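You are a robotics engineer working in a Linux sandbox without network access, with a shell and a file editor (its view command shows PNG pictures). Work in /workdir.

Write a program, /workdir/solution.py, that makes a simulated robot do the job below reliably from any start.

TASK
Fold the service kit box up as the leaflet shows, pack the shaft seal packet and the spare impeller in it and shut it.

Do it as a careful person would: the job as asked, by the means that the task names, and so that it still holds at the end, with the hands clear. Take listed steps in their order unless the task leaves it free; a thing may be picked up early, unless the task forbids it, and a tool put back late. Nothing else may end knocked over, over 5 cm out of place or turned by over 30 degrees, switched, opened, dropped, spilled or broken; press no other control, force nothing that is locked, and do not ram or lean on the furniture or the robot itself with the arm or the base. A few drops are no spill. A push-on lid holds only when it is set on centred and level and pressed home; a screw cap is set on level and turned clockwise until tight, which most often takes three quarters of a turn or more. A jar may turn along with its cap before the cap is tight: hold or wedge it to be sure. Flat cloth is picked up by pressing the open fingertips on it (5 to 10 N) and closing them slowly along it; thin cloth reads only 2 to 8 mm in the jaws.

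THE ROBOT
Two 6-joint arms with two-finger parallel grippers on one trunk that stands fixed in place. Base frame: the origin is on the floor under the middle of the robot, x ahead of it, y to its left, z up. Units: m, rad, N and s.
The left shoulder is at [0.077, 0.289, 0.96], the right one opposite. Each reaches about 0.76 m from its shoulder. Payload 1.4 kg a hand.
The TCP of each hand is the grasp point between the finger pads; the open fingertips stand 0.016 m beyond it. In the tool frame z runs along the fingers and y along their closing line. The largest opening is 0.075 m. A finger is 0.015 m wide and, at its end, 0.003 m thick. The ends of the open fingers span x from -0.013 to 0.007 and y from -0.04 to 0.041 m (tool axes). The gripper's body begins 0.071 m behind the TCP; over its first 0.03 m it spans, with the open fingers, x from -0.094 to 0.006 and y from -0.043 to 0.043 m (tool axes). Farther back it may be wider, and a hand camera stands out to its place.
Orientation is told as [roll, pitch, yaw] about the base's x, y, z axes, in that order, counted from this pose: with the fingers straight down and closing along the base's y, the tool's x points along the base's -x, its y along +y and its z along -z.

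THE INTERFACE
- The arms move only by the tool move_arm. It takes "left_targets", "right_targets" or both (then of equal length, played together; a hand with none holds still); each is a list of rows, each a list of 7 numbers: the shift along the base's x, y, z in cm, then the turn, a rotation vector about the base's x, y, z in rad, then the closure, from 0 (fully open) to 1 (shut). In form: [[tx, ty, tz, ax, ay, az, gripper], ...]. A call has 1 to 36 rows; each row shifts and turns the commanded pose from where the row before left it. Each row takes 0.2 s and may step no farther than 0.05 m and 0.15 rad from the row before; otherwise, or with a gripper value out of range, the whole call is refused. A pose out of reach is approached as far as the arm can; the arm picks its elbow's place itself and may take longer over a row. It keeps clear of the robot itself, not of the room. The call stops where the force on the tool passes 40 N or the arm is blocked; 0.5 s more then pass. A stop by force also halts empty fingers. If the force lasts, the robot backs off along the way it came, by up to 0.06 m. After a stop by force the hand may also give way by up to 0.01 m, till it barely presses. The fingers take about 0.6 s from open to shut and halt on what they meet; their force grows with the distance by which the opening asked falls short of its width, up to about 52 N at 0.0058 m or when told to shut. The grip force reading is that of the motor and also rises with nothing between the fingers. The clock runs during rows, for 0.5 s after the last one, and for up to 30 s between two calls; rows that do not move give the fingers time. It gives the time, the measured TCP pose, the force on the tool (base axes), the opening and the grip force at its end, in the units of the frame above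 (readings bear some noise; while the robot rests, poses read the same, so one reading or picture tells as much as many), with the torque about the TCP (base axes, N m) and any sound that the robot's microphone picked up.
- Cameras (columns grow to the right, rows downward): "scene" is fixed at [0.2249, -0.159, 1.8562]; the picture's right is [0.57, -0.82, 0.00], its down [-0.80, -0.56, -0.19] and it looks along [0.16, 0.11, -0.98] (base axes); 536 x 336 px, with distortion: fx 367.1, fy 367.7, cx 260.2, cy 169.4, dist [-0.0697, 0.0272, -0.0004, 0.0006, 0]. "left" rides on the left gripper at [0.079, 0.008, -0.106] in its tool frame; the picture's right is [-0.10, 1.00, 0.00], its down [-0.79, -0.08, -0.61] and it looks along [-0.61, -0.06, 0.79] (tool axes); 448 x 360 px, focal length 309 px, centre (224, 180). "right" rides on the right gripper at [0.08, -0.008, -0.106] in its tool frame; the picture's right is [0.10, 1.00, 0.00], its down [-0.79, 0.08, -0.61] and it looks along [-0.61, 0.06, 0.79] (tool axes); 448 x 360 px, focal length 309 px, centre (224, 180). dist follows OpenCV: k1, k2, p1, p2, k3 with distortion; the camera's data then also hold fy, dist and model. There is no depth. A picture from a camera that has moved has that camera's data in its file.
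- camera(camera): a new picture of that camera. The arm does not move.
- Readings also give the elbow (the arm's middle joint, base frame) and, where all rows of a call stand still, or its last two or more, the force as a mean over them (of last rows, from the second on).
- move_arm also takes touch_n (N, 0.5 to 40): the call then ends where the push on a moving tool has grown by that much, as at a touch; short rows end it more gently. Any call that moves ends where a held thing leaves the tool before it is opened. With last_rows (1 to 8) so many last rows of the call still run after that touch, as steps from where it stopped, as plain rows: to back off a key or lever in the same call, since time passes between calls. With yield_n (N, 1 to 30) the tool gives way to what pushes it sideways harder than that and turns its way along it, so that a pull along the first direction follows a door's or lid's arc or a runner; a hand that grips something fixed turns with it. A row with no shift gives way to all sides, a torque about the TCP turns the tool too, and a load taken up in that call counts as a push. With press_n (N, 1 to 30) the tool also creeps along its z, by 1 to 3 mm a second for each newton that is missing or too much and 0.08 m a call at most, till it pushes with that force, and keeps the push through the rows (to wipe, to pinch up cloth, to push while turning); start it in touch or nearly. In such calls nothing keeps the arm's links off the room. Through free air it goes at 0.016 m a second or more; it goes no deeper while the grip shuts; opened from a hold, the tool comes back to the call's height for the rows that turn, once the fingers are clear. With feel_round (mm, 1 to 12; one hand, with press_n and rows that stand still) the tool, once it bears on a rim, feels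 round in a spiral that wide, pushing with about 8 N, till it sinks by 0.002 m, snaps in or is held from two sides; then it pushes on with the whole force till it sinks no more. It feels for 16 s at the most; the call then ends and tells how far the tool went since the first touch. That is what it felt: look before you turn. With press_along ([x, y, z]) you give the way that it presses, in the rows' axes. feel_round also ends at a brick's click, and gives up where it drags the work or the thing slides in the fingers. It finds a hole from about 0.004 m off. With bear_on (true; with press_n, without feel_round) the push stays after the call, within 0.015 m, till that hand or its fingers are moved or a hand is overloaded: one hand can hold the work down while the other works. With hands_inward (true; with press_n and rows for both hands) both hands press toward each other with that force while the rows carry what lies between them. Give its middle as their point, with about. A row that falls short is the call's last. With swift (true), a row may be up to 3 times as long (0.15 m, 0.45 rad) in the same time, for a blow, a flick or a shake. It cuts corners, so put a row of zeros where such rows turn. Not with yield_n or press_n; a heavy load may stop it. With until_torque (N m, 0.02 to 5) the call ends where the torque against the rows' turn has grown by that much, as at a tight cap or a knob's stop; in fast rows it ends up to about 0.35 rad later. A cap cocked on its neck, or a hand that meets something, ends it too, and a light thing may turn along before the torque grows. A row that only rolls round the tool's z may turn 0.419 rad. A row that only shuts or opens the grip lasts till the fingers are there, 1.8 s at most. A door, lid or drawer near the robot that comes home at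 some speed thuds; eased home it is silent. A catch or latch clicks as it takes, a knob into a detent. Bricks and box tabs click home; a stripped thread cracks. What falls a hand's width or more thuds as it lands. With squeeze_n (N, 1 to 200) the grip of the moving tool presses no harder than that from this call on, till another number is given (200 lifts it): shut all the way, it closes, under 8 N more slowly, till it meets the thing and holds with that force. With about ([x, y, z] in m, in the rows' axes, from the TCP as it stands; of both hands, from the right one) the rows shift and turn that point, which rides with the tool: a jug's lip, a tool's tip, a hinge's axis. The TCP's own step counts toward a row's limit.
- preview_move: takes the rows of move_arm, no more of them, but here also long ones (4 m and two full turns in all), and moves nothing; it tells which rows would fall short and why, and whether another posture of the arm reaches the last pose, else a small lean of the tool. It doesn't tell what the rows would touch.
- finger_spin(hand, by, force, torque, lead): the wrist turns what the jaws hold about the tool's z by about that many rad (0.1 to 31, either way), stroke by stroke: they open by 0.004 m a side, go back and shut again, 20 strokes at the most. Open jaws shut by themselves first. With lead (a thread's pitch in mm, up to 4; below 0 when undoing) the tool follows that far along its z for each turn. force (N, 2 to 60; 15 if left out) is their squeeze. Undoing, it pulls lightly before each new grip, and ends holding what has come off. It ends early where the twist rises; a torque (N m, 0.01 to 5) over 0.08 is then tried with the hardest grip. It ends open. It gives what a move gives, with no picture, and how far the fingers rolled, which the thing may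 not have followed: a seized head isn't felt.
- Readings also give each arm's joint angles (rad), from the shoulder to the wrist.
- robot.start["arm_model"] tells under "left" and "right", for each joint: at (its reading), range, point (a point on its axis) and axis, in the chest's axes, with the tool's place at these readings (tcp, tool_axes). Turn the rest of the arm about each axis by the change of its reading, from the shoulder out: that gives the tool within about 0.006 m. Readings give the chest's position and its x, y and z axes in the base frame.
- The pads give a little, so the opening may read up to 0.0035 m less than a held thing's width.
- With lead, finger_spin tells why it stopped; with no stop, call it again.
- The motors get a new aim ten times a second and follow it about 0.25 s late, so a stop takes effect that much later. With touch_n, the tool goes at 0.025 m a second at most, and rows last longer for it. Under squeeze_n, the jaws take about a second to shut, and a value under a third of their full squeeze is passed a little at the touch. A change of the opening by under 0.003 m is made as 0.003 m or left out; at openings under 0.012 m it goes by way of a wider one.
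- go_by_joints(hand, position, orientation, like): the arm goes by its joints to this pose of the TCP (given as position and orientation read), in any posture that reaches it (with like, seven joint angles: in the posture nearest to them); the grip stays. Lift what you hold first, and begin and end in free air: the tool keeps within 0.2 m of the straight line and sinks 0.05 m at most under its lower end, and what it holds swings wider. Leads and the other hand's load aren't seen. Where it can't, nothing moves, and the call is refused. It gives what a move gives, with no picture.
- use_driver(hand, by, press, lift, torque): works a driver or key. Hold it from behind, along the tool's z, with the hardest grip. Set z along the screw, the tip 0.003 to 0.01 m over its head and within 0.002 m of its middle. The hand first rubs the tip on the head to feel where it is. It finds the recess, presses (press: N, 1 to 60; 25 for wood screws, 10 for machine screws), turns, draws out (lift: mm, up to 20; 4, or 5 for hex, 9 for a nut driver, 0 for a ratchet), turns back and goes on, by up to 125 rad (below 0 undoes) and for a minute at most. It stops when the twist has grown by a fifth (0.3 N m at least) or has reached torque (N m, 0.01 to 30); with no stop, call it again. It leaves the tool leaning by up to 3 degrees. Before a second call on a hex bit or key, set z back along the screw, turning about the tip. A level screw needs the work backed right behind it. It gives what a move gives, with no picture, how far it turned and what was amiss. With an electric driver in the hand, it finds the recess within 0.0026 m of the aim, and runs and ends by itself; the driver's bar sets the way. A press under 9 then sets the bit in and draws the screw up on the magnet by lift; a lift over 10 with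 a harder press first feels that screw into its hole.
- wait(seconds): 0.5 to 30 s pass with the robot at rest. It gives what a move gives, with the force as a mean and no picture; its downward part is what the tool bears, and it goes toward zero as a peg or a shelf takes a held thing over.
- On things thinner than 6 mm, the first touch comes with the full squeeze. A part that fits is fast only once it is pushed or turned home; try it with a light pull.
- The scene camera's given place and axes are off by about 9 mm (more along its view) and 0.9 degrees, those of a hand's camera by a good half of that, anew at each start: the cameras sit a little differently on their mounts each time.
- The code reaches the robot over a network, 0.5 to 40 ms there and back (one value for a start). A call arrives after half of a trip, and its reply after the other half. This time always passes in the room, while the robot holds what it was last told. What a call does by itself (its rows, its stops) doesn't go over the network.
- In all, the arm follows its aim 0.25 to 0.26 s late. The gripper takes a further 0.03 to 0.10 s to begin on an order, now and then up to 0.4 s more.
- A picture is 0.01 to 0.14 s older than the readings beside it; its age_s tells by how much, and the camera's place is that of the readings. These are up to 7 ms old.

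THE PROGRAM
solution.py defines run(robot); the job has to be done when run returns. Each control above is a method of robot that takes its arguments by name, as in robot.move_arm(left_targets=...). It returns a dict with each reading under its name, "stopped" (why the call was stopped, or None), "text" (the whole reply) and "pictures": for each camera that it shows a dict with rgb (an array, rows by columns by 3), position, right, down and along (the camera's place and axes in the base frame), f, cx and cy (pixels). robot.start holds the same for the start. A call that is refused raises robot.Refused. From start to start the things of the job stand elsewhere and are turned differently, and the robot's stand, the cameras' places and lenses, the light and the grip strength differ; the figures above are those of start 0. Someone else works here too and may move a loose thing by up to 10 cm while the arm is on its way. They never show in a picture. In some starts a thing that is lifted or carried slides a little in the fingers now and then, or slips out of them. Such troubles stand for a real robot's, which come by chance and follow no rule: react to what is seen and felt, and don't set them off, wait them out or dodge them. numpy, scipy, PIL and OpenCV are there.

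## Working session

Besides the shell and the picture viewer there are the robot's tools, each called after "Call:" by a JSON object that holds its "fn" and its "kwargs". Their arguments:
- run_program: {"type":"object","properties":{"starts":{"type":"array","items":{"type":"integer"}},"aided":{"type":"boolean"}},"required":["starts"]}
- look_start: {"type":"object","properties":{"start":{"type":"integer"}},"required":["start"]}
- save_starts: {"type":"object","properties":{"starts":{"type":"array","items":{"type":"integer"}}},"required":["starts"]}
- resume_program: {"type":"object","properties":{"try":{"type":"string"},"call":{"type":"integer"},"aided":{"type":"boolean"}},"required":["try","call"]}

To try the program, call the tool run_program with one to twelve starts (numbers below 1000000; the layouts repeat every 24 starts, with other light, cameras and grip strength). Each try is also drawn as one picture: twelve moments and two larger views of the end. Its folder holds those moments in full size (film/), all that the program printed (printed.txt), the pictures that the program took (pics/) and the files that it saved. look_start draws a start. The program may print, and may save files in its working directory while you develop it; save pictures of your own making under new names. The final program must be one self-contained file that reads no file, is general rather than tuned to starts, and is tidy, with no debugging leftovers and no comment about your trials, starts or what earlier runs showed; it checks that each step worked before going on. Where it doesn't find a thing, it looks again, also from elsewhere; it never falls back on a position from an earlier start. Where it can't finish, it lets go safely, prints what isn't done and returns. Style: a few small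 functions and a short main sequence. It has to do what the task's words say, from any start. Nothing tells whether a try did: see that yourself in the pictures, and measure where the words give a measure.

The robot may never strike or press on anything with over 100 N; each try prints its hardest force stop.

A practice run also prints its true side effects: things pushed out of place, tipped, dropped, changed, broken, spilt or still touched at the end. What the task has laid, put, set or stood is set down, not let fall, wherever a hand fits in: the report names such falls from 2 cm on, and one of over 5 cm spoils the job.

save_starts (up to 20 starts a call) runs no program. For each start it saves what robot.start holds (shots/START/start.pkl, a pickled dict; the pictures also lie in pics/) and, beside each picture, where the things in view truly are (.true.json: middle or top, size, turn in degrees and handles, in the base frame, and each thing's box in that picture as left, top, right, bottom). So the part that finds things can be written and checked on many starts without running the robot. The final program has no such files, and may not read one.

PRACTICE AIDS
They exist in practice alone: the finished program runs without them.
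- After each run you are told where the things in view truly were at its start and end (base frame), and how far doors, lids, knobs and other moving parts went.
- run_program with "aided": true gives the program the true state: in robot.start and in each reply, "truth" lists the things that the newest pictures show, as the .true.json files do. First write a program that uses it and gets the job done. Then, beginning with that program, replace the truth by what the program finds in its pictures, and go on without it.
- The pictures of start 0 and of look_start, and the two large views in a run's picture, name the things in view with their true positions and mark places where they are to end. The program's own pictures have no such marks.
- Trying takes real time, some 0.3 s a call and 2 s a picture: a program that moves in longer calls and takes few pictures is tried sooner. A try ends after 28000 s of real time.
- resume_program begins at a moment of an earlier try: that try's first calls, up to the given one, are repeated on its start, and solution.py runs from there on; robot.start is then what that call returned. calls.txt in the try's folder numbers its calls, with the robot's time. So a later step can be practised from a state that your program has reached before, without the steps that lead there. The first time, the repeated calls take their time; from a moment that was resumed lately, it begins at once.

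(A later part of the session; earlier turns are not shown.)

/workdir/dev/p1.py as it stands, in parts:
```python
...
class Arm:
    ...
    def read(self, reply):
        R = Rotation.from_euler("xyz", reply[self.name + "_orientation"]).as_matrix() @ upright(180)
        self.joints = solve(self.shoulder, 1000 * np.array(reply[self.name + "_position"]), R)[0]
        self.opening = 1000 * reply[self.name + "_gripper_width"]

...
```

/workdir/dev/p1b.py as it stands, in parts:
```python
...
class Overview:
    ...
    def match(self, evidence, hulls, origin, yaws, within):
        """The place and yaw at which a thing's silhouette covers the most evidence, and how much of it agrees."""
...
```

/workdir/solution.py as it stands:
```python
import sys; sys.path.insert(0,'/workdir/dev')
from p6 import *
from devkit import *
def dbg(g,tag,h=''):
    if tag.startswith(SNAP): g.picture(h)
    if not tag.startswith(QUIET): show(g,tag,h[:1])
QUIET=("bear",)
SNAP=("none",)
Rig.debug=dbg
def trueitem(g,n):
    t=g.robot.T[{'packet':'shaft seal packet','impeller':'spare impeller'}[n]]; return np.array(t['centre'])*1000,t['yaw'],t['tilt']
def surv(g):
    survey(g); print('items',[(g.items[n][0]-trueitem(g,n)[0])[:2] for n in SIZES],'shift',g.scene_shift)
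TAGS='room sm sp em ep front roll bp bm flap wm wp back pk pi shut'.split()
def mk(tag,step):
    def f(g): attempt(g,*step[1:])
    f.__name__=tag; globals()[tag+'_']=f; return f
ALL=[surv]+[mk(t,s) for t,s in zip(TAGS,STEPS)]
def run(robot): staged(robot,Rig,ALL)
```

```bash
cd /workdir; cat dev/p5.py; tail -5 runs/121_start39/log.txt | cut -c1-300; cat runs/121_start39/printed.txt | tail -20 | cut -c1-300
```

```text
from p4 import *

# ---------------------------------------------------------------- the lid

FLAP_TORQUE = 190.0


def lift_lid(rig):
    """Take the lid by its raised flap and lift it, with the back wall, far enough for a finger to get behind it."""
    def route(slide, side, lean, backs=(0, 0, 30, 56)):
        stations = []
        for k, back in enumerate(backs):
            flap = rig.belief.angle("flap") + np.interp(back, (0, 56), (5, -10))
            R, t = panel_frame(rig, "flap", back=back, flap=flap)
            stations.append(Station(R @ vec(slide, FLAP + 22, CARD / 2) + t, jaws_across(Y, side, lean, back + flap - 90),
                                    0 if k else 50, TIP, None, min(back / 12, 1.3) * turn(X, back) @ Z))
        return stations

    choices = list(product((-35, 0, 35), (0, 180), range(-24, 25, 6)))
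    name, choice = team_up(rig, choices, route, [(lean / 35) ** 2 + abs(slide) / 300 for slide, _, lean in choices],
                           grips(rig, ("side+", "side-"), 8, {"back": 60}, {"back": 80}, {"back": 95}))
    first, *stations = route(*choice, np.r_[0, 2:57:6])
    rig.to(name, first.place - 30 * first.axes[:, 2], first.axes, width=first.opening)
    rig.to(name, first.place)
    rig.play()
    if not nip(rig, name):
        raise Stuck("the lid's flap was missed")
    for s in stations:
        rig.to(name, s.place, s.axes, s.force)
    rig.stay(name, 25)
    rig.play()
    rig.debug("held", name)
    back_off(rig, name, stations[5:])
    rig.jaws(name, 50)
    rig.to(name, stations[5].place + 50 * Z + 20 * Y)
    rig.play()
    rig.debug("lifted", name)
    rig.belief.expect("back", 20, 8)
    return name


def on_lid(rig, back, lid, radius, push, slide, axes):
    """The shut fingers on the lid's outer face, some way from its crease; they slide toward it as they push."""
    R, t = panel_frame(rig, "lid", back=back, lid=lid)
    place = R @ vec(slide, LID + radius, 0) + t
    if back + lid < 90:
        place = R @ vec(slide, FLAP, 0) + t - (FLAP - LID - radius) * Z
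    return Station(place, axes, SHUT, TIP + 4 * np.sign(-axes[1, 1]) * Y, None, push * R @ (Z - 0.45 * (radius > 40) * Y))


def on_wall(side, slide, axes, force=0.0):
    """The shut fingers against the front wall (-1) or the back wall (1)."""
    return Station(vec(slide, side * (END + CARD / 2), 43), axes, SHUT, TIP - 4 * side * np.sign(axes[1, 1]) * Y,
                   -side * Y, -side * force * Y)


def on_flap(rig, lid, flap, torque, slide, axes):
    """One finger on the flap's outer face, with the force that bends both it and the lid; the other is over the lid."""
    rest = rig.belief.angle("flap")
    flap = max(flap, rest + 3)
    R, t = panel_frame(rig, "flap", back=90, lid=lid, flap=flap)
    across = FLAP_TORQUE / 28 * min((flap - rest) / (0.575 * rest + 13), 1)
    along = (torque - across * (28 + 143 * np.cos(flap * DEG))) / (143 * np.sin(flap * DEG))
    return Station(R @ vec(slide, FLAP + 29, 0) + t, axes, 40, finger(-Y, axes, 41), None, R @ vec(0, along, across))


def push_back_up(rig, name):
    """While the other hand still holds the box, push the back wall upright and hold it till its crease has set."""
    def route(slide, side, lean, tilt, backs=(30, 60, 90)):
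        stations = [on_lid(rig, back, 0, 125, 0, slide, jaws_across(Y, side, lean, tilt)) for back in backs]
        return [s._replace(force=1.3 * turn(X, back - 20) @ Z) for s, back in zip(stations, backs)]

    choice = best_route(rig, name, list(product((-35, 0, 35), (0, 180), range(-24, 25, 6), (-20, -27))), route)
    stations = route(*choice, np.r_[rig.belief.angle("back") - 2:90:7, 90])
    stations.append(stations[-1]._replace(place=stations[-1].place - 12 * Y))
    rig.arms[name].point = stations[0].point
    rig.travel(name, stations[0].place + 90 * Z + 40 * Y, stations[0].axes, SHUT)
    rig.to(name, stations[0].place + 30 * Y)
    sweep(rig, {name: slack_start(stations)}, 30)
    back_off(rig, name, stations[3:])
    rig.to(name, stations[3].place + 70 * Z)
    withdraw(rig, name, other(name))
    rig.belief.expect("back", 42, 6)


def best_route(rig, name, choices, route):
    routes = [route(*choice) for choice in choices]
    score = rate(rig, name, np.array([[s.place for s in r] for r in routes]), np.array([[s.axes for s in r] for r in routes]),
                 np.array([s.force for s in routes[0]]), SHUT)[0] - [(c[2] / 35) ** 2 + abs(c[0]) / 300 for c in choices]
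    print(name, round(score.max(), 2), choices[score.argmax()])
    return choices[score.argmax()]


# the angles of the back wall and the lid, how far from the lid's crease the finger pushes, and how hard
LOWER = [(42, 0, 125, 0), (54, 0, 125, 0.1), (64, 0, 125, 0.45), (74, 0, 125, 0.8), (83, 0, 125, 1.1), (90, 0, 125, 1.3),
         (90, 5, 112, 1.4), (90, 12, 98, 2), (90, 20, 85, 2.7), (90, 28, 73, 3.15), (90, 36, 63, 3.65), (90, 43, 55, 4.2),
         (90, 48, 50, 4.6), (90, 54, 44, 5.2)]
# the same for a lid that has been down before and keeps its crease
LOWER_AGAIN = [(44, 50, 8, 0), (54, 50, 8, 0.5), (63, 50, 8, 1.5), (72, 50, 8, 2.5), (80, 50, 8, 3.5), (86, 50, 8, 4.2),
               (90, 50, 8, 4.6), (90, 51, 20, 4.4), (90, 53, 32, 4), (90, 55, 42, 3.6), (90, 56, 46, 3.6), (90, 57, 46, 3.6)]
# the angles of the lid and its flap, and the torque that the lid's crease puts up
TUCK = [(42, 54, 0), (53, 56, 0), (60, 62, 150), (60, 70, 200), (60, 78, 200), (61, 86, 205), (62, 94, 230), (63, 101, 250),
        (65, 105, 250), (69, 105, 250), (73, 103, 250)]


def tuck_lid(rig):
    """One hand brings the lid down from behind and then backs the box, while the other tucks the flap in."""
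    lowering = LOWER if rig.belief.angle("lid") < 25 else LOWER_AGAIN

    def rear_route(slide, side, lean, steps=[lowering[k] for k in (0, 5, 9, -1)]):
        axes = jaws_across(Y, side, lean, -27)
        return [on_lid(rig, *step, slide, axes) for step in steps] + [on_wall(1, slide, axes, 7)]

    def front_route(slide, side, lean, steps=[TUCK[k] for k in (0, 8, -1)]):
        axes = jaws_across(-Y, side, lean, -30)
        return [on_wall(-1, slide, axes)] + [on_flap(rig, *step, slide, axes) for step in steps]

    rear, front = sorted(HANDS, key=lambda name: -rig.local(rig.arms[name].shoulder)[1])
    choices = list(product((-20, 0, 20), (0, 180), range(-24, 25, 6)))
    pushing, tucking = best_route(rig, rear, choices, rear_route), best_route(rig, front, choices, front_route)
    stop, start = front_route(*tucking)[0], rear_route(*pushing)[0]
    approach(rig, front, stop.place + 70 * Z - 30 * Y, stop.axes)
    approach(rig, rear, start.place + 90 * Z + 45 * Y, start.axes)
    (stop, *tuck), (*lower, backing) = front_route(*tucking, TUCK), rear_route(*pushing, lowering)
    for name, s, behind in ((front, stop, -18 * Y), (rear, lower[0], 35 * Y)):
        rig.jaws(name, SHUT)
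        rig.arms[name].point = s.point
        rig.to(name, s.place + behind)
    rig.play()
    sweep(rig, {rear: lower[:12], front: [stop._replace(force=-0.6 * (s.force @ Y) * Y) for s in lower[:12]]}, 0)
    rig.to(front, stop.place - 35 * Y, force=0 * Z)
    rig.to(front, vec(tucking[0], -115, 165))
    rig.play()
    sweep(rig, {rear: (lower[11:] + lower[-1:] * 4)[:5], front: tuck[:1] * 3 + tuck[1:3]}, 0)
    round_corner = [backing._replace(place=backing.place + offset, normal=None, force=0 * Z)
                    for offset in (vec(0, -25, 45), vec(0, 30, 40), vec(0, 30, 0), vec(0, 10, 0))]
    sweep(rig, {rear: round_corner + [backing._replace(force=-(s.force[1] + 0.5) * Y) for s in tuck[2:]],
                front: tuck[2:3] * 4 + tuck[2:]}, 0)
    rig.debug("tucked", front)
    rig.arms[front].point = finger(Y, stop.axes, 41)
    level = jaws_across(-Y, *tucking[1:], 3)
    rig.to(front, R=level, force=-4 * Z, width=56)
    rig.to(rear, force=-1.5 * Y)
    rig.play(may_slip=True)
    rig.debug("shifted", front)
    rig.arms[front].point = finger(Y, level, 57)
    rig.to(front, vec(tucking[0], -35, 55), force=-7 * Z, speed=20)
    rig.to(front, force=-13 * Z)
    rig.stay(front, 40)
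    rig.play(may_slip=True)
    rig.debug("pressed", front)
    rig.to(rear, backing.place + 20 * Y, force=0 * Z)
    withdraw(rig, rear, front)


def lid_angle(rig):
    """The slope of the lid as seen from the side, 90 being level; 0 if the packet shows from above."""
    if shows_in_box(rig, "packet", rig.overview("scene")):
        return 0
    for panel in ("back", "lid", "flap", "wing+", "wing-"):
        rig.belief.expect(panel, 90, 2)
    return review(rig, "lid") + rig.belief.angle("back") - 90


def press_lid(rig):
    holds = pins(rig, np.array([vec(x, -35, 60) for x in (-30, 0, 30)]), opening=SHUT)
    scores = np.array([rate(rig, name, holds.tips[:, None], holds.axes[:, None], -HOLD * Z[None])[0] for name in HANDS])
    hand, j = np.unravel_index(scores.argmax(), scores.shape)
    take_hold(rig, HANDS[hand], holds, j)
    rig.stay(HANDS[hand], 30)
    rig.play()
    withdraw(rig, HANDS[hand])


def shut_lid(rig):
    tuck_lid(rig)
    for _ in range(3):
        angle = lid_angle(rig)
        if angle > 85:
            return
        if angle < 65:
            for panel, rest in (("back", 49), ("lid", 51), ("flap", 50)):
                rig.belief.expect(panel, rest, 8)
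            raise Stuck("the lid has sprung open")
        press_lid(rig)
    raise Stuck("the lid does not go right down")
  File "/workdir/dev/p4.py", line 47, in find_item
    raise Stuck(f"the {item} is not to be seen")
p1.Stuck: the impeller is not to be seen

48 failed l:-156,364,189 P0,0,-2 w75.0 g0 r:-358,-360,189 P1,-0,-3 w75.0 g0 box[514 137 741] 20 t0 | est[516.3 130.  742.6  19.8] 
```

```bash
cd /workdir; cat dev/p2.py
```

```text
from p1b import *
import re
from itertools import product
from scipy.spatial.distance import cdist
TRUNK = np.array([[x, y, z] for x in (-30, 165) for y in (-400, 400) for z in (802, 862)], float)
BULGES = np.random.default_rng(0).normal(size=(240, 6)) * np.linspace(0, 0.45, 240)[:, None]


# ---------------------------------------------------------------- moving

class Rig:
    """The robot: moves are queued for each hand, in the box frame, and then played together."""

    def __init__(self, robot):
        self.robot = robot
        self.belief = Belief(robot.start)
        self.arms = self.belief.arms
        self.origin, self.axes = np.zeros(3), np.eye(3)
        self.adrift, self.items, self.clicks, self.retries = set(), {}, 0, 0
        self.table = self.table_depth = self.leaflet = self.vantage = None
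        self.leaflet_distance, self.leaflet_lean = np.full(GRID.shape[:2], 999.0), np.zeros(3)
        self.scene_shift = np.zeros(3)

    def vary(self, cost):
        """Costs with some noise on them after a setback, so that another way is tried."""
        return cost + 0.07 * self.retries * np.random.default_rng(self.retries).normal(size=np.shape(cost))

    def use_box_frame(self):
        self.origin, self.axes = self.belief.origin, self.belief.axes

    def at(self, name, commanded=False):
        """Place and axes of the hand's working point in the box frame."""
        arm = self.arms[name]
        p, R = arm.pose(arm.aim if commanded else None)
        return (p - self.origin) @ self.axes, self.axes.T @ R

    def push(self, name):
        return self.arms[name].push() @ self.axes

    def to(self, name, p=None, R=None, force=None, width=None, speed=60, spin=30):
        """Queue a straight move of the working point; what is left out stays as it is."""
        arm = self.arms[name]
        p0, R0 = self.at(name, commanded=True)
        force0, width0 = arm.force @ self.axes, arm.width
        shift = np.zeros(3) if p is None else p - p0
        rotation = np.zeros(3) if R is None else logm(R @ R0.T)
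        more = np.zeros(3) if force is None else force - force0
        seconds = np.linalg.norm([shift / speed, rotation / (spin * DEG), more / 15], axis=1).max()
        count = max(1, int(np.ceil(seconds / 0.2)))
        for u in np.arange(1, count + 1) / count:
            arm.reach(self.origin + self.axes @ (p0 + u * shift), self.axes @ expm(u * rotation) @ R0,
                      self.axes @ (force0 + u * more), width0 if width is None else width0 + u * (width - width0))

    def stay(self, name, count=1):
        self.arms[name].queue(np.zeros(6), count)

    def jaws(self, name, width):
        """Queue a row that only works the jaws, which lasts till they are there."""
        self.stay(name)
        self.arms[name].width = width
        self.stay(name, 2)

    def room(self, balls):
        """How far the balls of an arm keep from the robot's trunk and from the leaflet."""
        x, y, z = np.moveaxis(balls[..., :10, :], -1, 0)
        trunk = np.hypot(np.maximum(x - 165, 0), np.maximum(np.abs(z - 832) - 30, 0))
        shoulder = np.sqrt((x - 60) ** 2 + (np.abs(y) - 300) ** 2 + (z - 968) ** 2) - 68
        leaflet = 0.9 * lookup(self.leaflet_distance, balls[..., :10, :] - (z[..., None] - TABLE) * self.leaflet_lean, 999)
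        return (np.min([trunk, shoulder, leaflet], 0) - RADII[:10]).min(-1)

    def travel(self, name, p, R, width=None):
        """Queue a move through free air, joint by joint, bent as needed to keep high and clear of everything."""
        arm = self.arms[name]
        start = arm.aim + arm.slack(arm.aim)
        goal = solve(arm.shoulder, self.origin + self.axes @ (p - R @ arm.point), self.axes @ R)[0]

        def path(bulge, count):
            u = np.linspace(0, 1, count + 1)[:, None]
            return start + u * (goal - start) + 4 * u * (1 - u) * bulge[..., None, :]

        joints = path(BULGES, 14)
        balls = balls_of(arm.shoulder, joints, arm.opening)
        fixed = self.arms[other(name)].balls().reshape(-1, 3)
        card = self.belief.outline()[::5]
        card = card[card[:, 2] > TABLE + 20]
        gaps = cdist(balls.reshape(-1, 3), np.r_[fixed, card]) - np.r_[RADII, RADII, np.zeros(len(card))]
        room = np.concatenate([gaps.min(1).reshape(balls.shape[:-1]) - RADII, balls[..., 2] - RADII - TABLE - 50,
                               self.room(balls)[..., None],
                               300 * np.minimum(joints - JOINT_LOW, JOINT_HIGH - joints)], -1)
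        wanted = np.minimum(np.minimum(room[0, 0], room[0, -1]) - 3, 35)
        bulge = BULGES[(np.maximum(wanted - room, 0).max(1).sum(1) + 15 * np.linalg.norm(BULGES, axis=1)).argmin()]
        tcp, axes = chain(arm.shoulder, path(bulge, 24))[:2]
        pace = np.maximum(np.linalg.norm(np.diff(tcp, axis=0), axis=1) / 42,
                          np.linalg.norm(logm(axes[1:] @ axes[:-1].swapaxes(1, 2)), axis=1) / 0.125)
        for tcp, axes in zip(*chain(arm.shoulder, path(bulge, int(24 * pace.max()) + 1)[1:])[:2]):
            arm.reach(tcp + axes @ arm.point, axes, np.zeros(3), arm.width if width is None else width)

    def play(self, may_slip=False, **options):
        """Send what is queued. With `may_slip`, the hands go on to their goals when card slides out of the jaws."""
        moving = {name: arm for name, arm in self.arms.items() if arm.rows}
        count = max((len(arm.rows) for arm in moving.values()), default=0)
        for name, arm in moving.items():
            self.stay(name, count - len(arm.rows))
        for first in range(0, count, 36):
            parts = {name: arm.rows[first:first + 36] for name, arm in moving.items()}
            reply = self.call("move_arm", **{name + "_targets": [row for row, _ in part] for name, part in parts.items()}, **options)
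            if reply["stopped"]:
                return self.after_stop(reply["stopped"], may_slip)
            for hand, row, metres in re.findall(r"(left|right) hand out of reach[^(]*\(row (\d+):[^)]*short by ([\d.]+) m", reply["text"]):
                self.adrift.add(hand)
                rest = [r[:6] for arm in moving.values() for r, _ in arm.rows[first + int(row):]]
                if float(metres) > 0.02 or np.any(rest):
                    for name, arm in moving.items():
                        arm.rewind(([arm.done] + [state for _, state in parts[name]])[int(row) - (name == hand)])
                    raise Stuck("a move fell short")
            for name, arm in moving.items():
                arm.done = parts[name][-1][1]
        for arm in moving.values():
            arm.rows = []

    def after_stop(self, why, may_slip):
        resumed = may_slip and "held thing" in why
        for name, arm in self.arms.items():
            goal, force = self.at(name, commanded=True), arm.force @ self.axes
            arm.rest()
            self.adrift.add(name)
            if resumed:
                self.to(name, *goal, force)
        if not resumed:
            raise Stuck("a move was cut short: " + why)
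        self.play(may_slip)

    def resync(self, name):
        """In free air, make the commanded pose a known one again."""
        arm = self.arms[name]
        tcp, R = chain(arm.shoulder, arm.joints)[:2]
        orientation = Rotation.from_matrix(R @ upright(180).T).as_euler("xyz")
        arm.rest()
        self.adrift.discard(name)
        self.call("go_by_joints", hand=name, position=list(tcp / 1000), orientation=list(orientation))

    def call(self, control, **arguments):
        try:
            return self.note(getattr(self.robot, control)(**arguments))
        except self.robot.Refused as refusal:
            for name, arm in self.arms.items():
                arm.rewind(arm.done)
                self.adrift.add(name)
            raise Stuck(f"a call was refused: {refusal}")

    def note(self, reply):
        for name, arm in self.arms.items():
            if name + "_position" in reply:
                arm.read(reply)
        self.clicks += reply.get("text", "").count("click")
        return reply

    def picture(self, camera):
        return self.call("camera", camera=camera)["pictures"][camera]

    def hidden(self, view):
        """The pixels that show the robot itself."""
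        return covered(view, [TRUNK] + [hull for arm in self.arms.values() for hull in hand_hulls(arm)], 4)

    def overview(self, camera, picture=None, hidden=True):
        picture = picture or self.picture(camera)
        if camera == "scene":
            view = View(picture, 1000 * np.array(picture["position"]) + self.scene_shift)
        else:
            view = self.belief.hand_view(camera, picture)
        bare = None if self.table is None else self.table & ~self.box_cells(view.position) & ~self.leaflet
        return Overview(view, self.belief.origin[2], hidden & self.hidden(view), bare)

    def box_cells(self, *eye):
        return silhouette(box_hulls(vec(*self.belief.x[:2], TABLE), self.belief.x[3], self.belief.angles), *eye)

    def overhang(self, points):
        """By how much points in the box frame are too near the table's edge to be pressed on."""
        return np.maximum(15 - lookup(self.table_depth, self.origin + points @ self.axes.T), 0)

    def local(self, points):
        """From the base frame to the box frame."""
        return (points - self.origin) @ self.axes

    def look(self, name, picture=None):
        """Refresh the belief from this hand's camera."""
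        picture, belief = picture or self.picture(name), self.belief
        share = belief.see_box(name, picture)
        if share < 0.68:
            yaws = belief.x[3] + np.arange(-30, 31, 2)
            place, yaw, agrees = self.overview(name, picture).find_box(belief.origin, yaws, belief.angles, 130)
            if agrees > 0.7:
                kept = belief.x.copy(), belief.cov.copy(), share
                belief.place_box(place, yaw)
                share = belief.see_box(name, picture)
                if share < max(kept[2], 0.55):
                    belief.x[:], belief.cov, share = kept
        self.use_box_frame()
        return share

    def joints_for(self, name, p, R):
        """Joint angles and reach margin for poses of the fingertips in the box frame."""
        return solve(self.arms[name].shoulder, self.origin + (p - R @ TIP) @ self.axes.T, self.axes @ R)


def leaning(toward, degrees):
    """The turn that makes fingers that point down point toward a heading."""
    return turn(np.cross(heading(toward), Z), degrees)


def calibrate(rig, name):
    """Look at the flat blank from several postures to learn where this arm and its camera truly are."""
    axes = np.array([leaning(toward, lean) @ upright(side) for lean in (10, 28)
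                     for toward in range(0, 360, 45) for side in range(0, 360, 30)])
    sight = axes @ rig.arms[name].mount[1][:, 2]

    def usable(spot):
        places = vec(*spot, 110) - 40 * axes[:, :, 2] * [1, 1, 0]
        joints, margin = rig.joints_for(name, places, axes)
        room = rig.room(balls_of(rig.arms[name].shoulder, joints, OPEN))
        on_blank = np.linalg.norm((places + 90 * sight - 50 * Y) * [1, 0.6, 0], axis=1) < 150
        fine = (margin > 0.12) & (np.abs(joints[:, 5]) < 1.4) & (room > 30) & on_blank
        return min(fine.sum(), 40) - np.linalg.norm(spot) / 10, places[fine], axes[fine], joints[fine]

    options = [option for option in map(usable, product(range(-180, 61, 60), range(-160, 81, 40))) if len(option[1]) > 4]
    if not options:
        raise Stuck(f"the blank is out of the {name} arm's reach")
    _, places, axes, joints = max(options, key=lambda option: option[0])
    wrists = joints[:, 3:] * [1, 1, 0.5]
    chosen = [np.linalg.norm(wrists - wrists.mean(0), axis=1).argmin()]
    while len(chosen) < 5:
        chosen.append(np.linalg.norm(wrists[:, None] - wrists[chosen], axis=2).min(1).argmax())
    pictures, shares = [], []
    for i in chosen[:1] + sorted(chosen[1:], key=lambda i: joints[i, 5]):
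        rig.travel(name, places[i], axes[i], width=OPEN)
        rig.stay(name)
        rig.play()
        pictures.append(rig.picture(name))
        shares.append(rig.look(name, pictures[-1]))
    tips = rig.belief.see_fingertips(name, pictures)
    print("calibrate", name, len(places), places[0], np.round(shares, 2).tolist(), tips)
    rig.use_box_frame()
    if max(shares) < 0.6:
        raise Stuck(f"the {name} hand's camera does not find the blank")
```

```bash
cd /workdir; for s in 30 31 32 33 35 38 46 47; do echo "--- $s"; awk '/== roll/{f=1} /== bp/{f=0} f' runs/121_start$s/log.txt | grep -E "^(left|right) \[|measure|held|hold" | cut -c1-260; done
```

```text
--- 30
left [ 0.7  0.6 30.6] (0, 12, 8) hold [-86.5  -9.6  26.5] [ 0.   6.4 -7.7] [-0.  -7.7 -6.4]
303 hold r:-88,-9,24 P-0,-0,0 w2.4 g28
313 held l:66,44,41 P2,-1,2 w2.7 g22 be+=142
measure back ear+ 85.0 0.93 85
--- 31
302 hold l:-87,-8,23 P0,-0,0 w2.3 g24
left [ 0.6  0.6 41.2] (0, 18, 8) hold [-86.5  -9.6  26.5] [ 0.   6.4 -7.7] [-0.  -7.7 -6.4]
312 hold r:-87,-10,24 P-0,0,-0 w2.3 g25
322 held l:67,49,38 P2,-2,8 w4.4 g22 box[416  71 742] 31 t0 be+=134
measure back ear+ 85.0 0.97 83
--- 32
left [ 0.6  0.6 41.3] (0, 18, 8) hold [-86.5  -9.6  26.5] [ 0.   6.4 -7.7] [-0.  -7.7 -6.4]
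308 hold r:-87,-9,25 P-0,0,-1 w2.4 g25
318 held l:66,49,39 P3,-3,6 w4.4 g22 box[419  68 742] 30 t0 be+=135
measure back ear+ 85.0 0.92 83
--- 33
left [ 0.6  0.6 44.3] (0, 18, 8) hold [-86.5  -9.6  26.5] [ 0.   6.4 -7.7] [-0.  -7.7 -6.4]
297 hold r:-88,-8,24 P-0,-0,1 w2.4 g29
307 held l:67,45,42 P2,-3,2 w4.1 g23 box[399  47 742] 28 t0 be+=138
measure back ear+ 90.0 0.84 89
--- 35
left [ 0.3  0.7 38. ] (0, 18, 8) hold [-86.5 -28.8  26.5] [ 0.   5.  -8.7] [-0.  -8.7 -5. ]
293 hold r:-88,-28,23 P-0,-0,0 w2.4 g27
303 held l:66,48,40 P2,-3,4 w4.1 g24 box[369 -33 742] 30 t0 be+=136
measure back ear+ 90.0 0.92 89
--- 38
left [ 0.7  0.6 30.6] (0, 12, 8) hold [-86.5  -9.6  26.5] [ 0.   6.4 -7.7] [-0.  -7.7 -6.4]
286 hold r:-87,-8,24 P-0,-0,0 w2.3 g28
296 held l:67,46,38 P2,-2,4 w3.4 g23 box[408  69 742] 29 t0 be+=138
measure back ear+ 85.0 0.9 83
--- 46
left [ 0.6  0.6 41.2] (0, 18, 8) hold [-86.5  -9.6  26.5] [ 0.   6.4 -7.7] [-0.  -7.7 -6.4]
339 hold r:-85,-8,23 P-0,-0,-0 w2.4 g25
349 held l:66,50,39 P3,-3,8 w4.4 g22 box[411  63 742] 31 t0 be+=133
measure back ear+ 90.0 0.89 90
--- 47
left [ 0.6  0.6 39.1] (0, 18, 8) hold [-86.5  -9.6  26.5] [ 0.   6.4 -7.7] [-0.  -7.7 -6.4]
342 hold r:-86,-8,22 P-1,-1,1 w2.4 g24
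352 held l:65,51,39 P3,-3,8 w4.3 g24 box[424  67 742] 31 t0 be+=133
measure back ear+ 85.0 0.95 83
```

```bash
cd /workdir; cat dev/devkit.py; grep -n "== " runs/121_start46/log.txt
```

```text
import sys,os,pickle,glob,time,numpy as np,cv2
np.set_printoptions(precision=1,suppress=True,linewidth=220)
SHORT={'left side':'side-','right side':'side+','left front ear':'front ear-','right front ear':'front ear+','left back ear':'back ear-','right back ear':'back ear+',
 'front wall':'front','wall top':'top','inner wall':'inner','back wall':'back','lid':'lid','lid flap':'flap','left lid wing':'wing-','right lid wing':'wing+'}
AB={'side-':'s-','side+':'s+','front ear-':'fe-','front ear+':'fe+','back ear-':'be-','back ear+':'be+','front':'fr','top':'tp','inner':'in','back':'bk','lid':'ld','flap':'fl','wing-':'w-','wing+':'w+'}
class Spy:
    "wraps the robot: counts calls, keeps the truth"
    def __init__(s,robot):
        s.r=robot; s.start=robot.start; s.Refused=robot.Refused; s.T={}; s.n=0; s.pics=[]; s.take(robot.start)
    def take(s,r):
        if 'clock' in r: s.clock=r['clock']
        if 'left_position' in r: s.last=r
        t=r.get('truth',[]); t=t if isinstance(t,list) else t['things']
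        for x in t: n=x['name'].replace('service kit box ',''); s.T[SHORT.get(n,n)]=x
    def __getattr__(s,k):
        f=getattr(s.r,k)
        def g(**kw):
            r=f(**kw); s.n+=1; s.take(r)
            if k!='preview_move':
                odd=[l for l in r['text'].split('\n') if l and not l.startswith(('stops so far','left_','right_','clock','chest','left joints','right joints'))]
                if odd and k!='camera': print('   !',s.n,str(odd)[:300])
            if k=='camera': s.pics.append(dict(n=s.n,cam=kw['camera'],pic=r['pictures'][kw['camera']],r={a:b for a,b in s.last.items() if a.startswith(('left_','right_'))},T=dict(s.T)))
            return r
        return g
    def ang(s,n): return s.T[n]['now']
    def box(s): b=s.T['service kit box']; return np.array(b['centre'])*1000,b['yaw']
def show(rig,tag,hands='',est=False):
    s=rig.robot; o=[f'{s.n} {tag}']
    for h,a in rig.arms.items():
        if h[0] in hands: o.append(f"{h[0]}:"+'%.0f,%.0f,%.0f'%tuple(rig.at(h)[0])+' P%.0f,%.0f,%.0f'%tuple(rig.push(h))+f" w{a.opening:.1f} g{s.last[h+'_grasp_force']:.0f}")
    if 'service kit box' in s.T:
        c,y=s.box(); b=np.r_[c,y,s.T['service kit box']['tilt']]; old=s.__dict__.setdefault('old',{})
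        if est or np.abs(b-old.get('b',0)).max()>2.5: o.append(f"box{c.round().astype(int)} {y:.0f} t{b[4]:.0f}"); old['b']=b
        for n,t in s.T.items():
            if 'now' in t and (abs(t['now']-old.get(n,0))>1 or est and abs(t['now'])>1.5): o.append(f"{AB[n]}={t['now']:.0f}"); old[n]=t['now']
    if est: o.append(f"| est{rig.belief.x[:4]} "+' '.join(f"{AB[n]}={rig.belief.angle(n):.0f}" for n in AB if abs(rig.belief.angle(n))>0.9))
    print(*o)
def key(r): return f"{r['clock']:.1f}_"+'_'.join(f'{v:.3f}' for v in list(r['left_position'])+list(r['right_position']))
def staged(robot,Rig,stages):
    "runs the stages; after each one a checkpoint is saved, which a resumed run picks up"
    sys.stdout=open('log.txt','w',buffering=1)
    spy=Spy(robot); first=0; rig=None
    if robot.start['clock']>0:
        best=None
        for f in glob.glob('/workdir/dev/ck/*.key'):
            v=np.loadtxt(f); d=abs(v[0]-spy.clock)*0.003+np.abs(v[1:]-np.r_[spy.last['left_position'],spy.last['right_position']]).sum()
            if best is None or d<best[0]: best=(d,f)
        print('resume',best); rig,name,spy.T,spy.n=pickle.load(open(best[1][:-4]+'.pkl','rb')); rig.robot=spy; spy.take(robot.start); rig.note(robot.start)
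        for h,a in rig.arms.items(): a.cal=rig.belief.x[rig.belief.CAL[h]]; a.rewind(a.state())
        first=[f.__name__ for f in stages].index(name)+1
    else: rig=Rig(spy)
    try:
        for f in stages[first:]:
            f(rig); spy.take(spy.wait(seconds=0.5)); show(rig,'== '+f.__name__,est=True)
            rig.robot=None; p=f"/workdir/dev/ck/{os.path.basename(os.getcwd())}_{f.__name__}"
            pickle.dump((rig,f.__name__,spy.T,spy.n),open(p+'.pkl','wb')); rig.robot=spy
            np.savetxt(p+'.key',np.r_[spy.clock,spy.last['left_position'],spy.last['right_position']])
    except Exception:
        import traceback; print(traceback.format_exc()[-1500:]); show(rig,'failed','lr',True)
    pickle.dump(spy.pics,open('pics.pkl','wb'))
6:31 == surv box[370 162 741] 77 t0 | est[384.5 157.6 741.4  76.4] 
19:46 == room box[370 162 741] 77 t0 | est[384.5 157.6 741.4  76.4] 
70:123 == sm box[417 123 741] 73 t0 s-=90 be-=-27 fe-=-27 | est[428.9 117.6 741.4  72.3] s-=87 fe-=-26 be-=-28
97:162 == sp box[418 122 741] 73 t0 s+=91 be+=-31 s-=90 be-=-27 fe+=-31 fe-=-27 | est[429.1 118.2 741.5  72.2] s-=87 s+=89 fe-=-26 fe+=-29 be-=-28 be+=-28
119:193 == em box[398  76 742] 55 t0 s+=88 be+=-31 s-=90 be-=-27 fe+=-31 ld=0 fe-=88 | est[407.9  72.3 741.5  55.3] s-=89 s+=90 fe-=90 fe+=-32 be-=-27 be+=-33
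141:224 == ep box[379   1 742] 11 t0 s+=90 be+=-31 s-=89 be-=-27 fe+=88 fe-=88 | est[386.   -5.3 741.8  10.4] s-=91 s+=92 fe-=90 fe+=94 be-=-27 be+=-31
171:261 == front box[403  65 741] 27 t0 s+=90 be+=-31 fr=29 s-=88 be-=-26 fe+=88 tp=32 fe-=88 in=1 | est[409.7  59.1 742.   26.8] s-=89 s+=90 fe-=89 fe+=94 be-=-27 be+=-34 fr=35 tp=24
235:334 == roll box[405  58 741] 27 t0 s+=90 be+=-31 fr=90 s-=90 be-=-26 fe+=90 tp=87 fe-=90 in=92 | est[410.   50.9 742.4  27.2] s-=90 s+=90 fe-=90 fe+=90 be-=-27 be+=-34 fr=90 tp=90 in=90
249:356 == bp box[410  62 741] 28 t0 s+=89 be+=78 fr=90 s-=89 be-=-26 fe+=90 tp=87 fe-=90 in=92 | est[414.8  58.4 742.3  27.5] s-=91 s+=87 fe-=90 fe+=90 be-=-26 be+=90 fr=90 tp=90 in=90
262:375 == bm box[409  62 742] 28 t0 s+=89 be+=78 fr=90 s-=89 be-=88 fe+=90 ld=1 tp=87 fe-=90 in=92 | est[417.5  59.3 742.4  26.5] s-=88 s+=90 fe-=90 fe+=90 be-=90 be+=88 fr=87 tp=90 in=90
287:404 == flap box[408  61 742] 27 t0 s+=89 be+=78 fr=90 s-=89 be-=88 fe+=90 tp=87 fe-=90 in=92 fl=78 | est[415.   59.1 742.3  26.3] s-=88 s+=91 fe-=90 fe+=90 be-=90 be+=90 fr=87 tp=90 in=90 fl=79
325:451 == wm box[488   8 742] 39 t0 s+=89 be+=78 fr=90 s-=89 be-=88 fe+=90 tp=87 fe-=90 in=93 w-=91 fl=78 | est[493.3   4.2 742.2  38.1] s-=88 s+=91 fe-=90 fe+=90 be-=90 be+=90 fr=87 tp=90 in=90 fl=79 w-=90
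352:483 == wp box[488   8 742] 39 t0 s+=89 be+=78 fr=90 s-=89 be-=88 fe+=90 tp=87 w+=92 fe-=90 in=93 w-=91 fl=78 | est[494.    4.1 742.3  38.2] s-=88 s+=88 fe-=90 fe+=90 be-=90 be+=90 fr=87 tp=90 in=90 fl=80 w-=92 w+=87
578:    f(rig); spy.take(spy.wait(seconds=0.5)); show(rig,'== '+f.__name__,est=True)
```

```bash
cd /workdir; cat > dev/t50.py <<'E'
import re,glob,sys,collections
rows=collections.defaultdict(list)
for f in sorted(glob.glob('runs/1[12][0-9]_*/log.txt')):
    L=open(f).read().split('\n'); ch=None; held=None
    for l in L:
        m=re.match(r'(left|right) \[.*?\] \((\d+), (-?\d+), (\d+)\) hold',l)
        if m: ch=(m[1],int(m[2]),int(m[3]),int(m[4])); held=None; ang={}
        if ch:
            for k,v in re.findall(r'\b([fb]e[+-])=(-?\d+)',l):
                if 'est' not in l: ang[k]=max(ang.get(k,-99),int(v))
            if ' held ' in l: held=re.search(r'held (\S+ \S+ \S+)',l)[1]
            m=re.match(r'measure (\w+) ear(.)',l)
            if m:
                k=m[1][0]+'e'+m[2]; rows[(k,)+ch[:3]].append((ang.get(k),held,f.split('/')[1])); ch=None
for k in sorted(rows): print(k,[r[0] for r in rows[k]],rows[k][0][1])
E
python dev/t50.py
```

```text
('be+', 'left', 0, 12) [141, 143, 145, 138, 143, 142, 142, 143, 146, 142, 142, 144, 141, 143, 145, 139, 142, 146, 143, 138, 140, 139, 142, 138] l:68,45,40 P1,-2,3 w3.2
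('be+', 'left', 0, 18) [134, 135, 138, 136, 133, 133] l:67,49,38 P2,-2,8 w4.4
('be-', 'right', 180, 6) [148, 146, 148] r:-66,39,41 P-1,1,1 w2.2
('be-', 'right', 180, 12) [148, 148, 148, 148, 148, 148, 148, 147, 148, 149, 148, 147, 148, 148, 147, 147, 147, 148, 147, 148, 148, 147, 148, 148, 147, 148, 148] r:-67,40,39 P-1,1,3 w2.3
('fe+', 'right', 0, 0) [147, 147, 147, 148, 148, 148, 147, 148, 148, 147, 147, 147, 147, 147, 147, 147, 147, 147, 147, 146, 147, 147, 147, 147, 147, 147, 147, 147, 147, 147, 147, 147, 146] r:69,-41,40 P0,-1,4 w2.5
('fe-', 'right', 180, 0) [148, 147, 148, 148] r:-67,-42,41 P-1,0,1 w2.3
('fe-', 'right', 180, 6) [148, 148, 148, 148, 149, 148, 148, 147, 148, 148, 148, 148, 147, 148] r:-67,-41,42 P-1,-0,1 w2.2
('fe-', 'right', 180, 12) [148, 147, 148, 149, 148, 148, 148] r:-68,-41,41 P-1,-0,2 w2.2
('fe-', 'right', 180, 24) [148, 147, 148, 148, 148, 148, 148, 148] r:-67,-41,37 P-1,-0,3 w2.5
```

```bash
cd /workdir; sed -n 235,249p runs/121_start46/log.txt | cut -c1-250; awk '/== roll/{f=1} /== bp/{f=0} f' runs/121_start30/log.txt | cut -c1-250; cat dev/dry.py; sed -n 1,200p dev/p1.py | grep -n "def \|^class \|^[A-Z_]* = " | head -80
```

```text
334 == roll box[405  58 741] 27 t0 s+=90 be+=-31 fr=90 s-=90 be-=-26 fe+=90 tp=87 fe-=90 in=92 | est[410.   50.9 742.4  27.2] s-=90 s+=90 fe-=90 fe+=90 be-=-27 be+=-34 fr=90 tp=90 in=90
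left [ 0.6  0.6 41.2] (0, 18, 8) hold [-86.5  -9.6  26.5] [ 0.   6.4 -7.7] [-0.  -7.7 -6.4]
look right 0.86
338 nipped r:-85,-9,23 P-0,-0,-0 w2.4 g25
339 hold r:-85,-8,23 P-0,-0,-0 w2.4 g25
look left 0.84
343 nipped l:101,107,36 P-0,0,1 w2.6 g20 be+=-23
344 swept [68.3 41.8 41.7] [0. 0. 0.] l:60,55,38 P3,-2,6 w4.4 g23 box[407  64 742] 31 t0 s+=89 be+=130
345 swept [68.3 41.8 41.7] [ 0.7 -1.2  0.4] l:61,55,38 P3,-2,6 w4.6 g24
346 swept [68.3 41.8 41.7] [ 1.4 -2.3  0.9] l:61,54,38 P3,-3,7 w4.8 g24
347 swept [68.3 41.8 41.7] [ 1.5 -2.4  0.9] l:61,53,39 P4,-4,7 w4.6 g23
348 swept [68.3 41.8 41.7] [ 1.4 -2.5  0.9] l:62,53,38 P4,-4,7 w4.6 g23
349 held l:66,50,39 P3,-3,8 w4.4 g22 box[411  63 742] 31 t0 be+=133
measure back ear+ 90.0 0.89 90
356 == bp box[410  62 741] 28 t0 s+=89 be+=78 fr=90 s-=89 be-=-26 fe+=90 tp=87 fe-=90 in=92 | est[414.8  58.4 742.3  27.5] s-=91 s+=87 fe-=90 fe+=90 be-=-26 be+=90 fr=90 tp=90 in=90
298 == roll box[421  61 741] 26 t0 be+=-21 s+=89 be-=-21 s-=89 fr=90 fe+=90 tp=85 fe-=90 in=94 | est[413.7  55.5 742.6  26.2] s-=90 s+=90 fe-=90 fe+=90 be-=-27 be+=-22 fr=90 tp=90 in=90
left [ 0.7  0.6 30.6] (0, 12, 8) hold [-86.5  -9.6  26.5] [ 0.   6.4 -7.7] [-0.  -7.7 -6.4]
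look right 0.9
302 nipped r:-88,-9,24 P-0,-0,0 w2.4 g29 s-=90
303 hold r:-88,-9,24 P-0,-0,0 w2.4 g28
look left 0.87
307 nipped l:97,110,37 P-0,-0,0 w2.4 g23 be+=-14
308 swept [68.3 41.8 41.7] [0. 0. 0.] l:63,46,39 P1,-0,1 w2.7 g24 box[417  62 742] 28 t0 be+=141
309 swept [68.3 41.8 41.7] [ 0.5 -0.4  0.3] l:63,46,39 P1,-0,1 w2.7 g25
310 swept [68.3 41.8 41.7] [ 1.  -0.7  0.6] l:63,46,39 P1,-1,1 w2.7 g25
311 swept [68.3 41.8 41.7] [ 1.4 -1.   0.8] l:64,45,40 P1,-1,1 w2.7 g24
312 swept [68.3 41.8 41.7] [ 1.7 -1.3  0.9] l:64,45,41 P2,-1,2 w2.7 g24
313 held l:66,44,41 P2,-1,2 w2.7 g22 be+=142
measure back ear+ 85.0 0.93 85
"dry run: python3 dev/dry.py CHECKPOINT stage... ; arms follow their aims exactly"
import sys; sys.path.insert(0,'/workdir/dev'); sys.path.insert(0,'/workdir')
import solution as S, pickle, collections, time
from solution import *
import p3,p4,p5,p6
class Fake:
    Refused=KeyError; wait=lambda s,**k:{}
    n=0; clock=0; T={}; last=collections.defaultdict(lambda:9.0)
def play(g,**o):
    g.secs+=0.5+0.2*max(len(a.rows) for a in g.arms.values())
    for h,a in g.arms.items():
        r=np.array([x for x,_ in a.rows]); a.rewind(a.state())
        if len(r):
            a,b=np.linalg.norm(r[:,:3],axis=1).max(),np.linalg.norm(r[:,3:6],axis=1).max()
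            if a>5 or b>0.15: print('  ROW TOO LONG',h,a,b)
        arm=g.arms[h]; arm.joints=arm.aim; arm.opening=arm.width if arm.width>0 else 52 if sys._getframe(1).f_globals['__name__']=='p4' else 2.3
    gap=(cdist(*(balls_of(a.shoulder,a.sent,a.opening) for a in g.arms.values()))-RADII-RADII[:,None]).min()
    if gap<15: print('  GAP',round(gap))
    g.clicks+=sys._getframe(1).f_code.co_name=='click_tabs'
class OV:
    def find_angle(s,b,p): return b.angle(p)
    def find_box(s,o,y,*a): return o,np.mean(y),1
    def find_item(s,i,o,*a,**k): return o,0,float(sys._getframe(2).f_code.co_name!='lid_angle')
Rig.play=play; Rig.picture=lambda g,c:None; Rig.look=lambda g,h,p=None:(g.use_box_frame(),1)[1]; Rig.debug=lambda g,t,*a:t.startswith('SETB') and print(t); Rig.overview=lambda *a:OV()
g=pickle.load(open('/workdir/dev/ck/'+sys.argv[1]+'.pkl','rb'))[0]; g.robot=Fake(); g.secs=0; g.clicks=0
for h,a in g.arms.items(): a.cal=g.belief.x[g.belief.CAL[h]]; a.rewind(a.state())
p4.see_item=p6.see_item=lambda *a:True
pr=print; p4.draw_in=lambda g,i:(lambda d:(pr("draw",i,d[1],round(d[0],2),d[4]),g.items.update({i:(g.items[i][0]+g.axes@d[4],g.items[i][1])})))(p4.plan_draw(g,i))
import builtins; builtins.print=lambda *a,**k: None if a and str(a[0]).startswith(('look','measure','inside','again')) else pr(*a,**k)
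for n in sys.argv[2:]:
    t=time.time(); getattr(S,n+"_")(g); print("==",n,round(time.time()-t,1),round(g.secs),*[p[0][:2].round() for p in g.items.values()]); g.secs=0
11:DEG = np.pi / 180
13:HANDS = ("left", "right")
14:TABLE = 740.0
17:class Stuck(Exception):
23:def vec(*v):
27:def unit(v):
31:def expm(v):
35:def logm(R):
39:def turn(axis, degrees):
43:def heading(degrees):
47:def bearing(direction):
51:def upright(camera_side):
57:class View:
60:    def __init__(self, picture, position=None, axes=None):
68:    def project(self, points):
81:def tones(view):
87:def peak(before, middle, after):
92:def sample(image, uv, outside=0.0):
98:CARD = 3.0
102:def blank_panels():
104:    def both(half):
127:PANELS = blank_panels()
128:NAMES = list(PANELS)
131:def blank_edges(spacing=4.0):
145:PRISMS = [np.array([(x, y, z) for x, y in outline for z in (0, CARD)]) for *_, outline in PANELS.values()]
146:MOVES = np.eye(len(NAMES), dtype=bool)
152:def fold_up(origin, yaw, angles):
166:def box_outline(origin, yaw, angles):
172:def box_hulls(origin, yaw, angles):
179:LINKS = np.array([[0, 0, 0], [20, 0, 0], [0, 0, 264], [-60, 0, 245], [0, 0, 74], [0, 0, 0]], float)
180:JOINT_AXES = np.array([Z, Y, Y, Y, X, Z])
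181:WRIST_TO_TCP = vec(44, 0, 166.3)
182:JOINT_LOW = vec(-2.58, -1.53, 0.3, -1.536, -1.53, -2.059)
183:JOINT_HIGH = vec(2.58, 2.05, 3.05, 1.536, 1.53, 2.059)
184:STIFFNESS = 1000 * vec(80, 80, 80, 10, 10, 10)
185:FRICTION = vec(0.003, 0.013, 0.009, 0.007, 0.0085, 0.007)
186:DROOP = vec(0, 0.003, -0.007, 0.003, 0, 0)
187:TIP = vec(0, 0, 16)
188:OPEN = 75.0
191:def chain(shoulder, joints):
```

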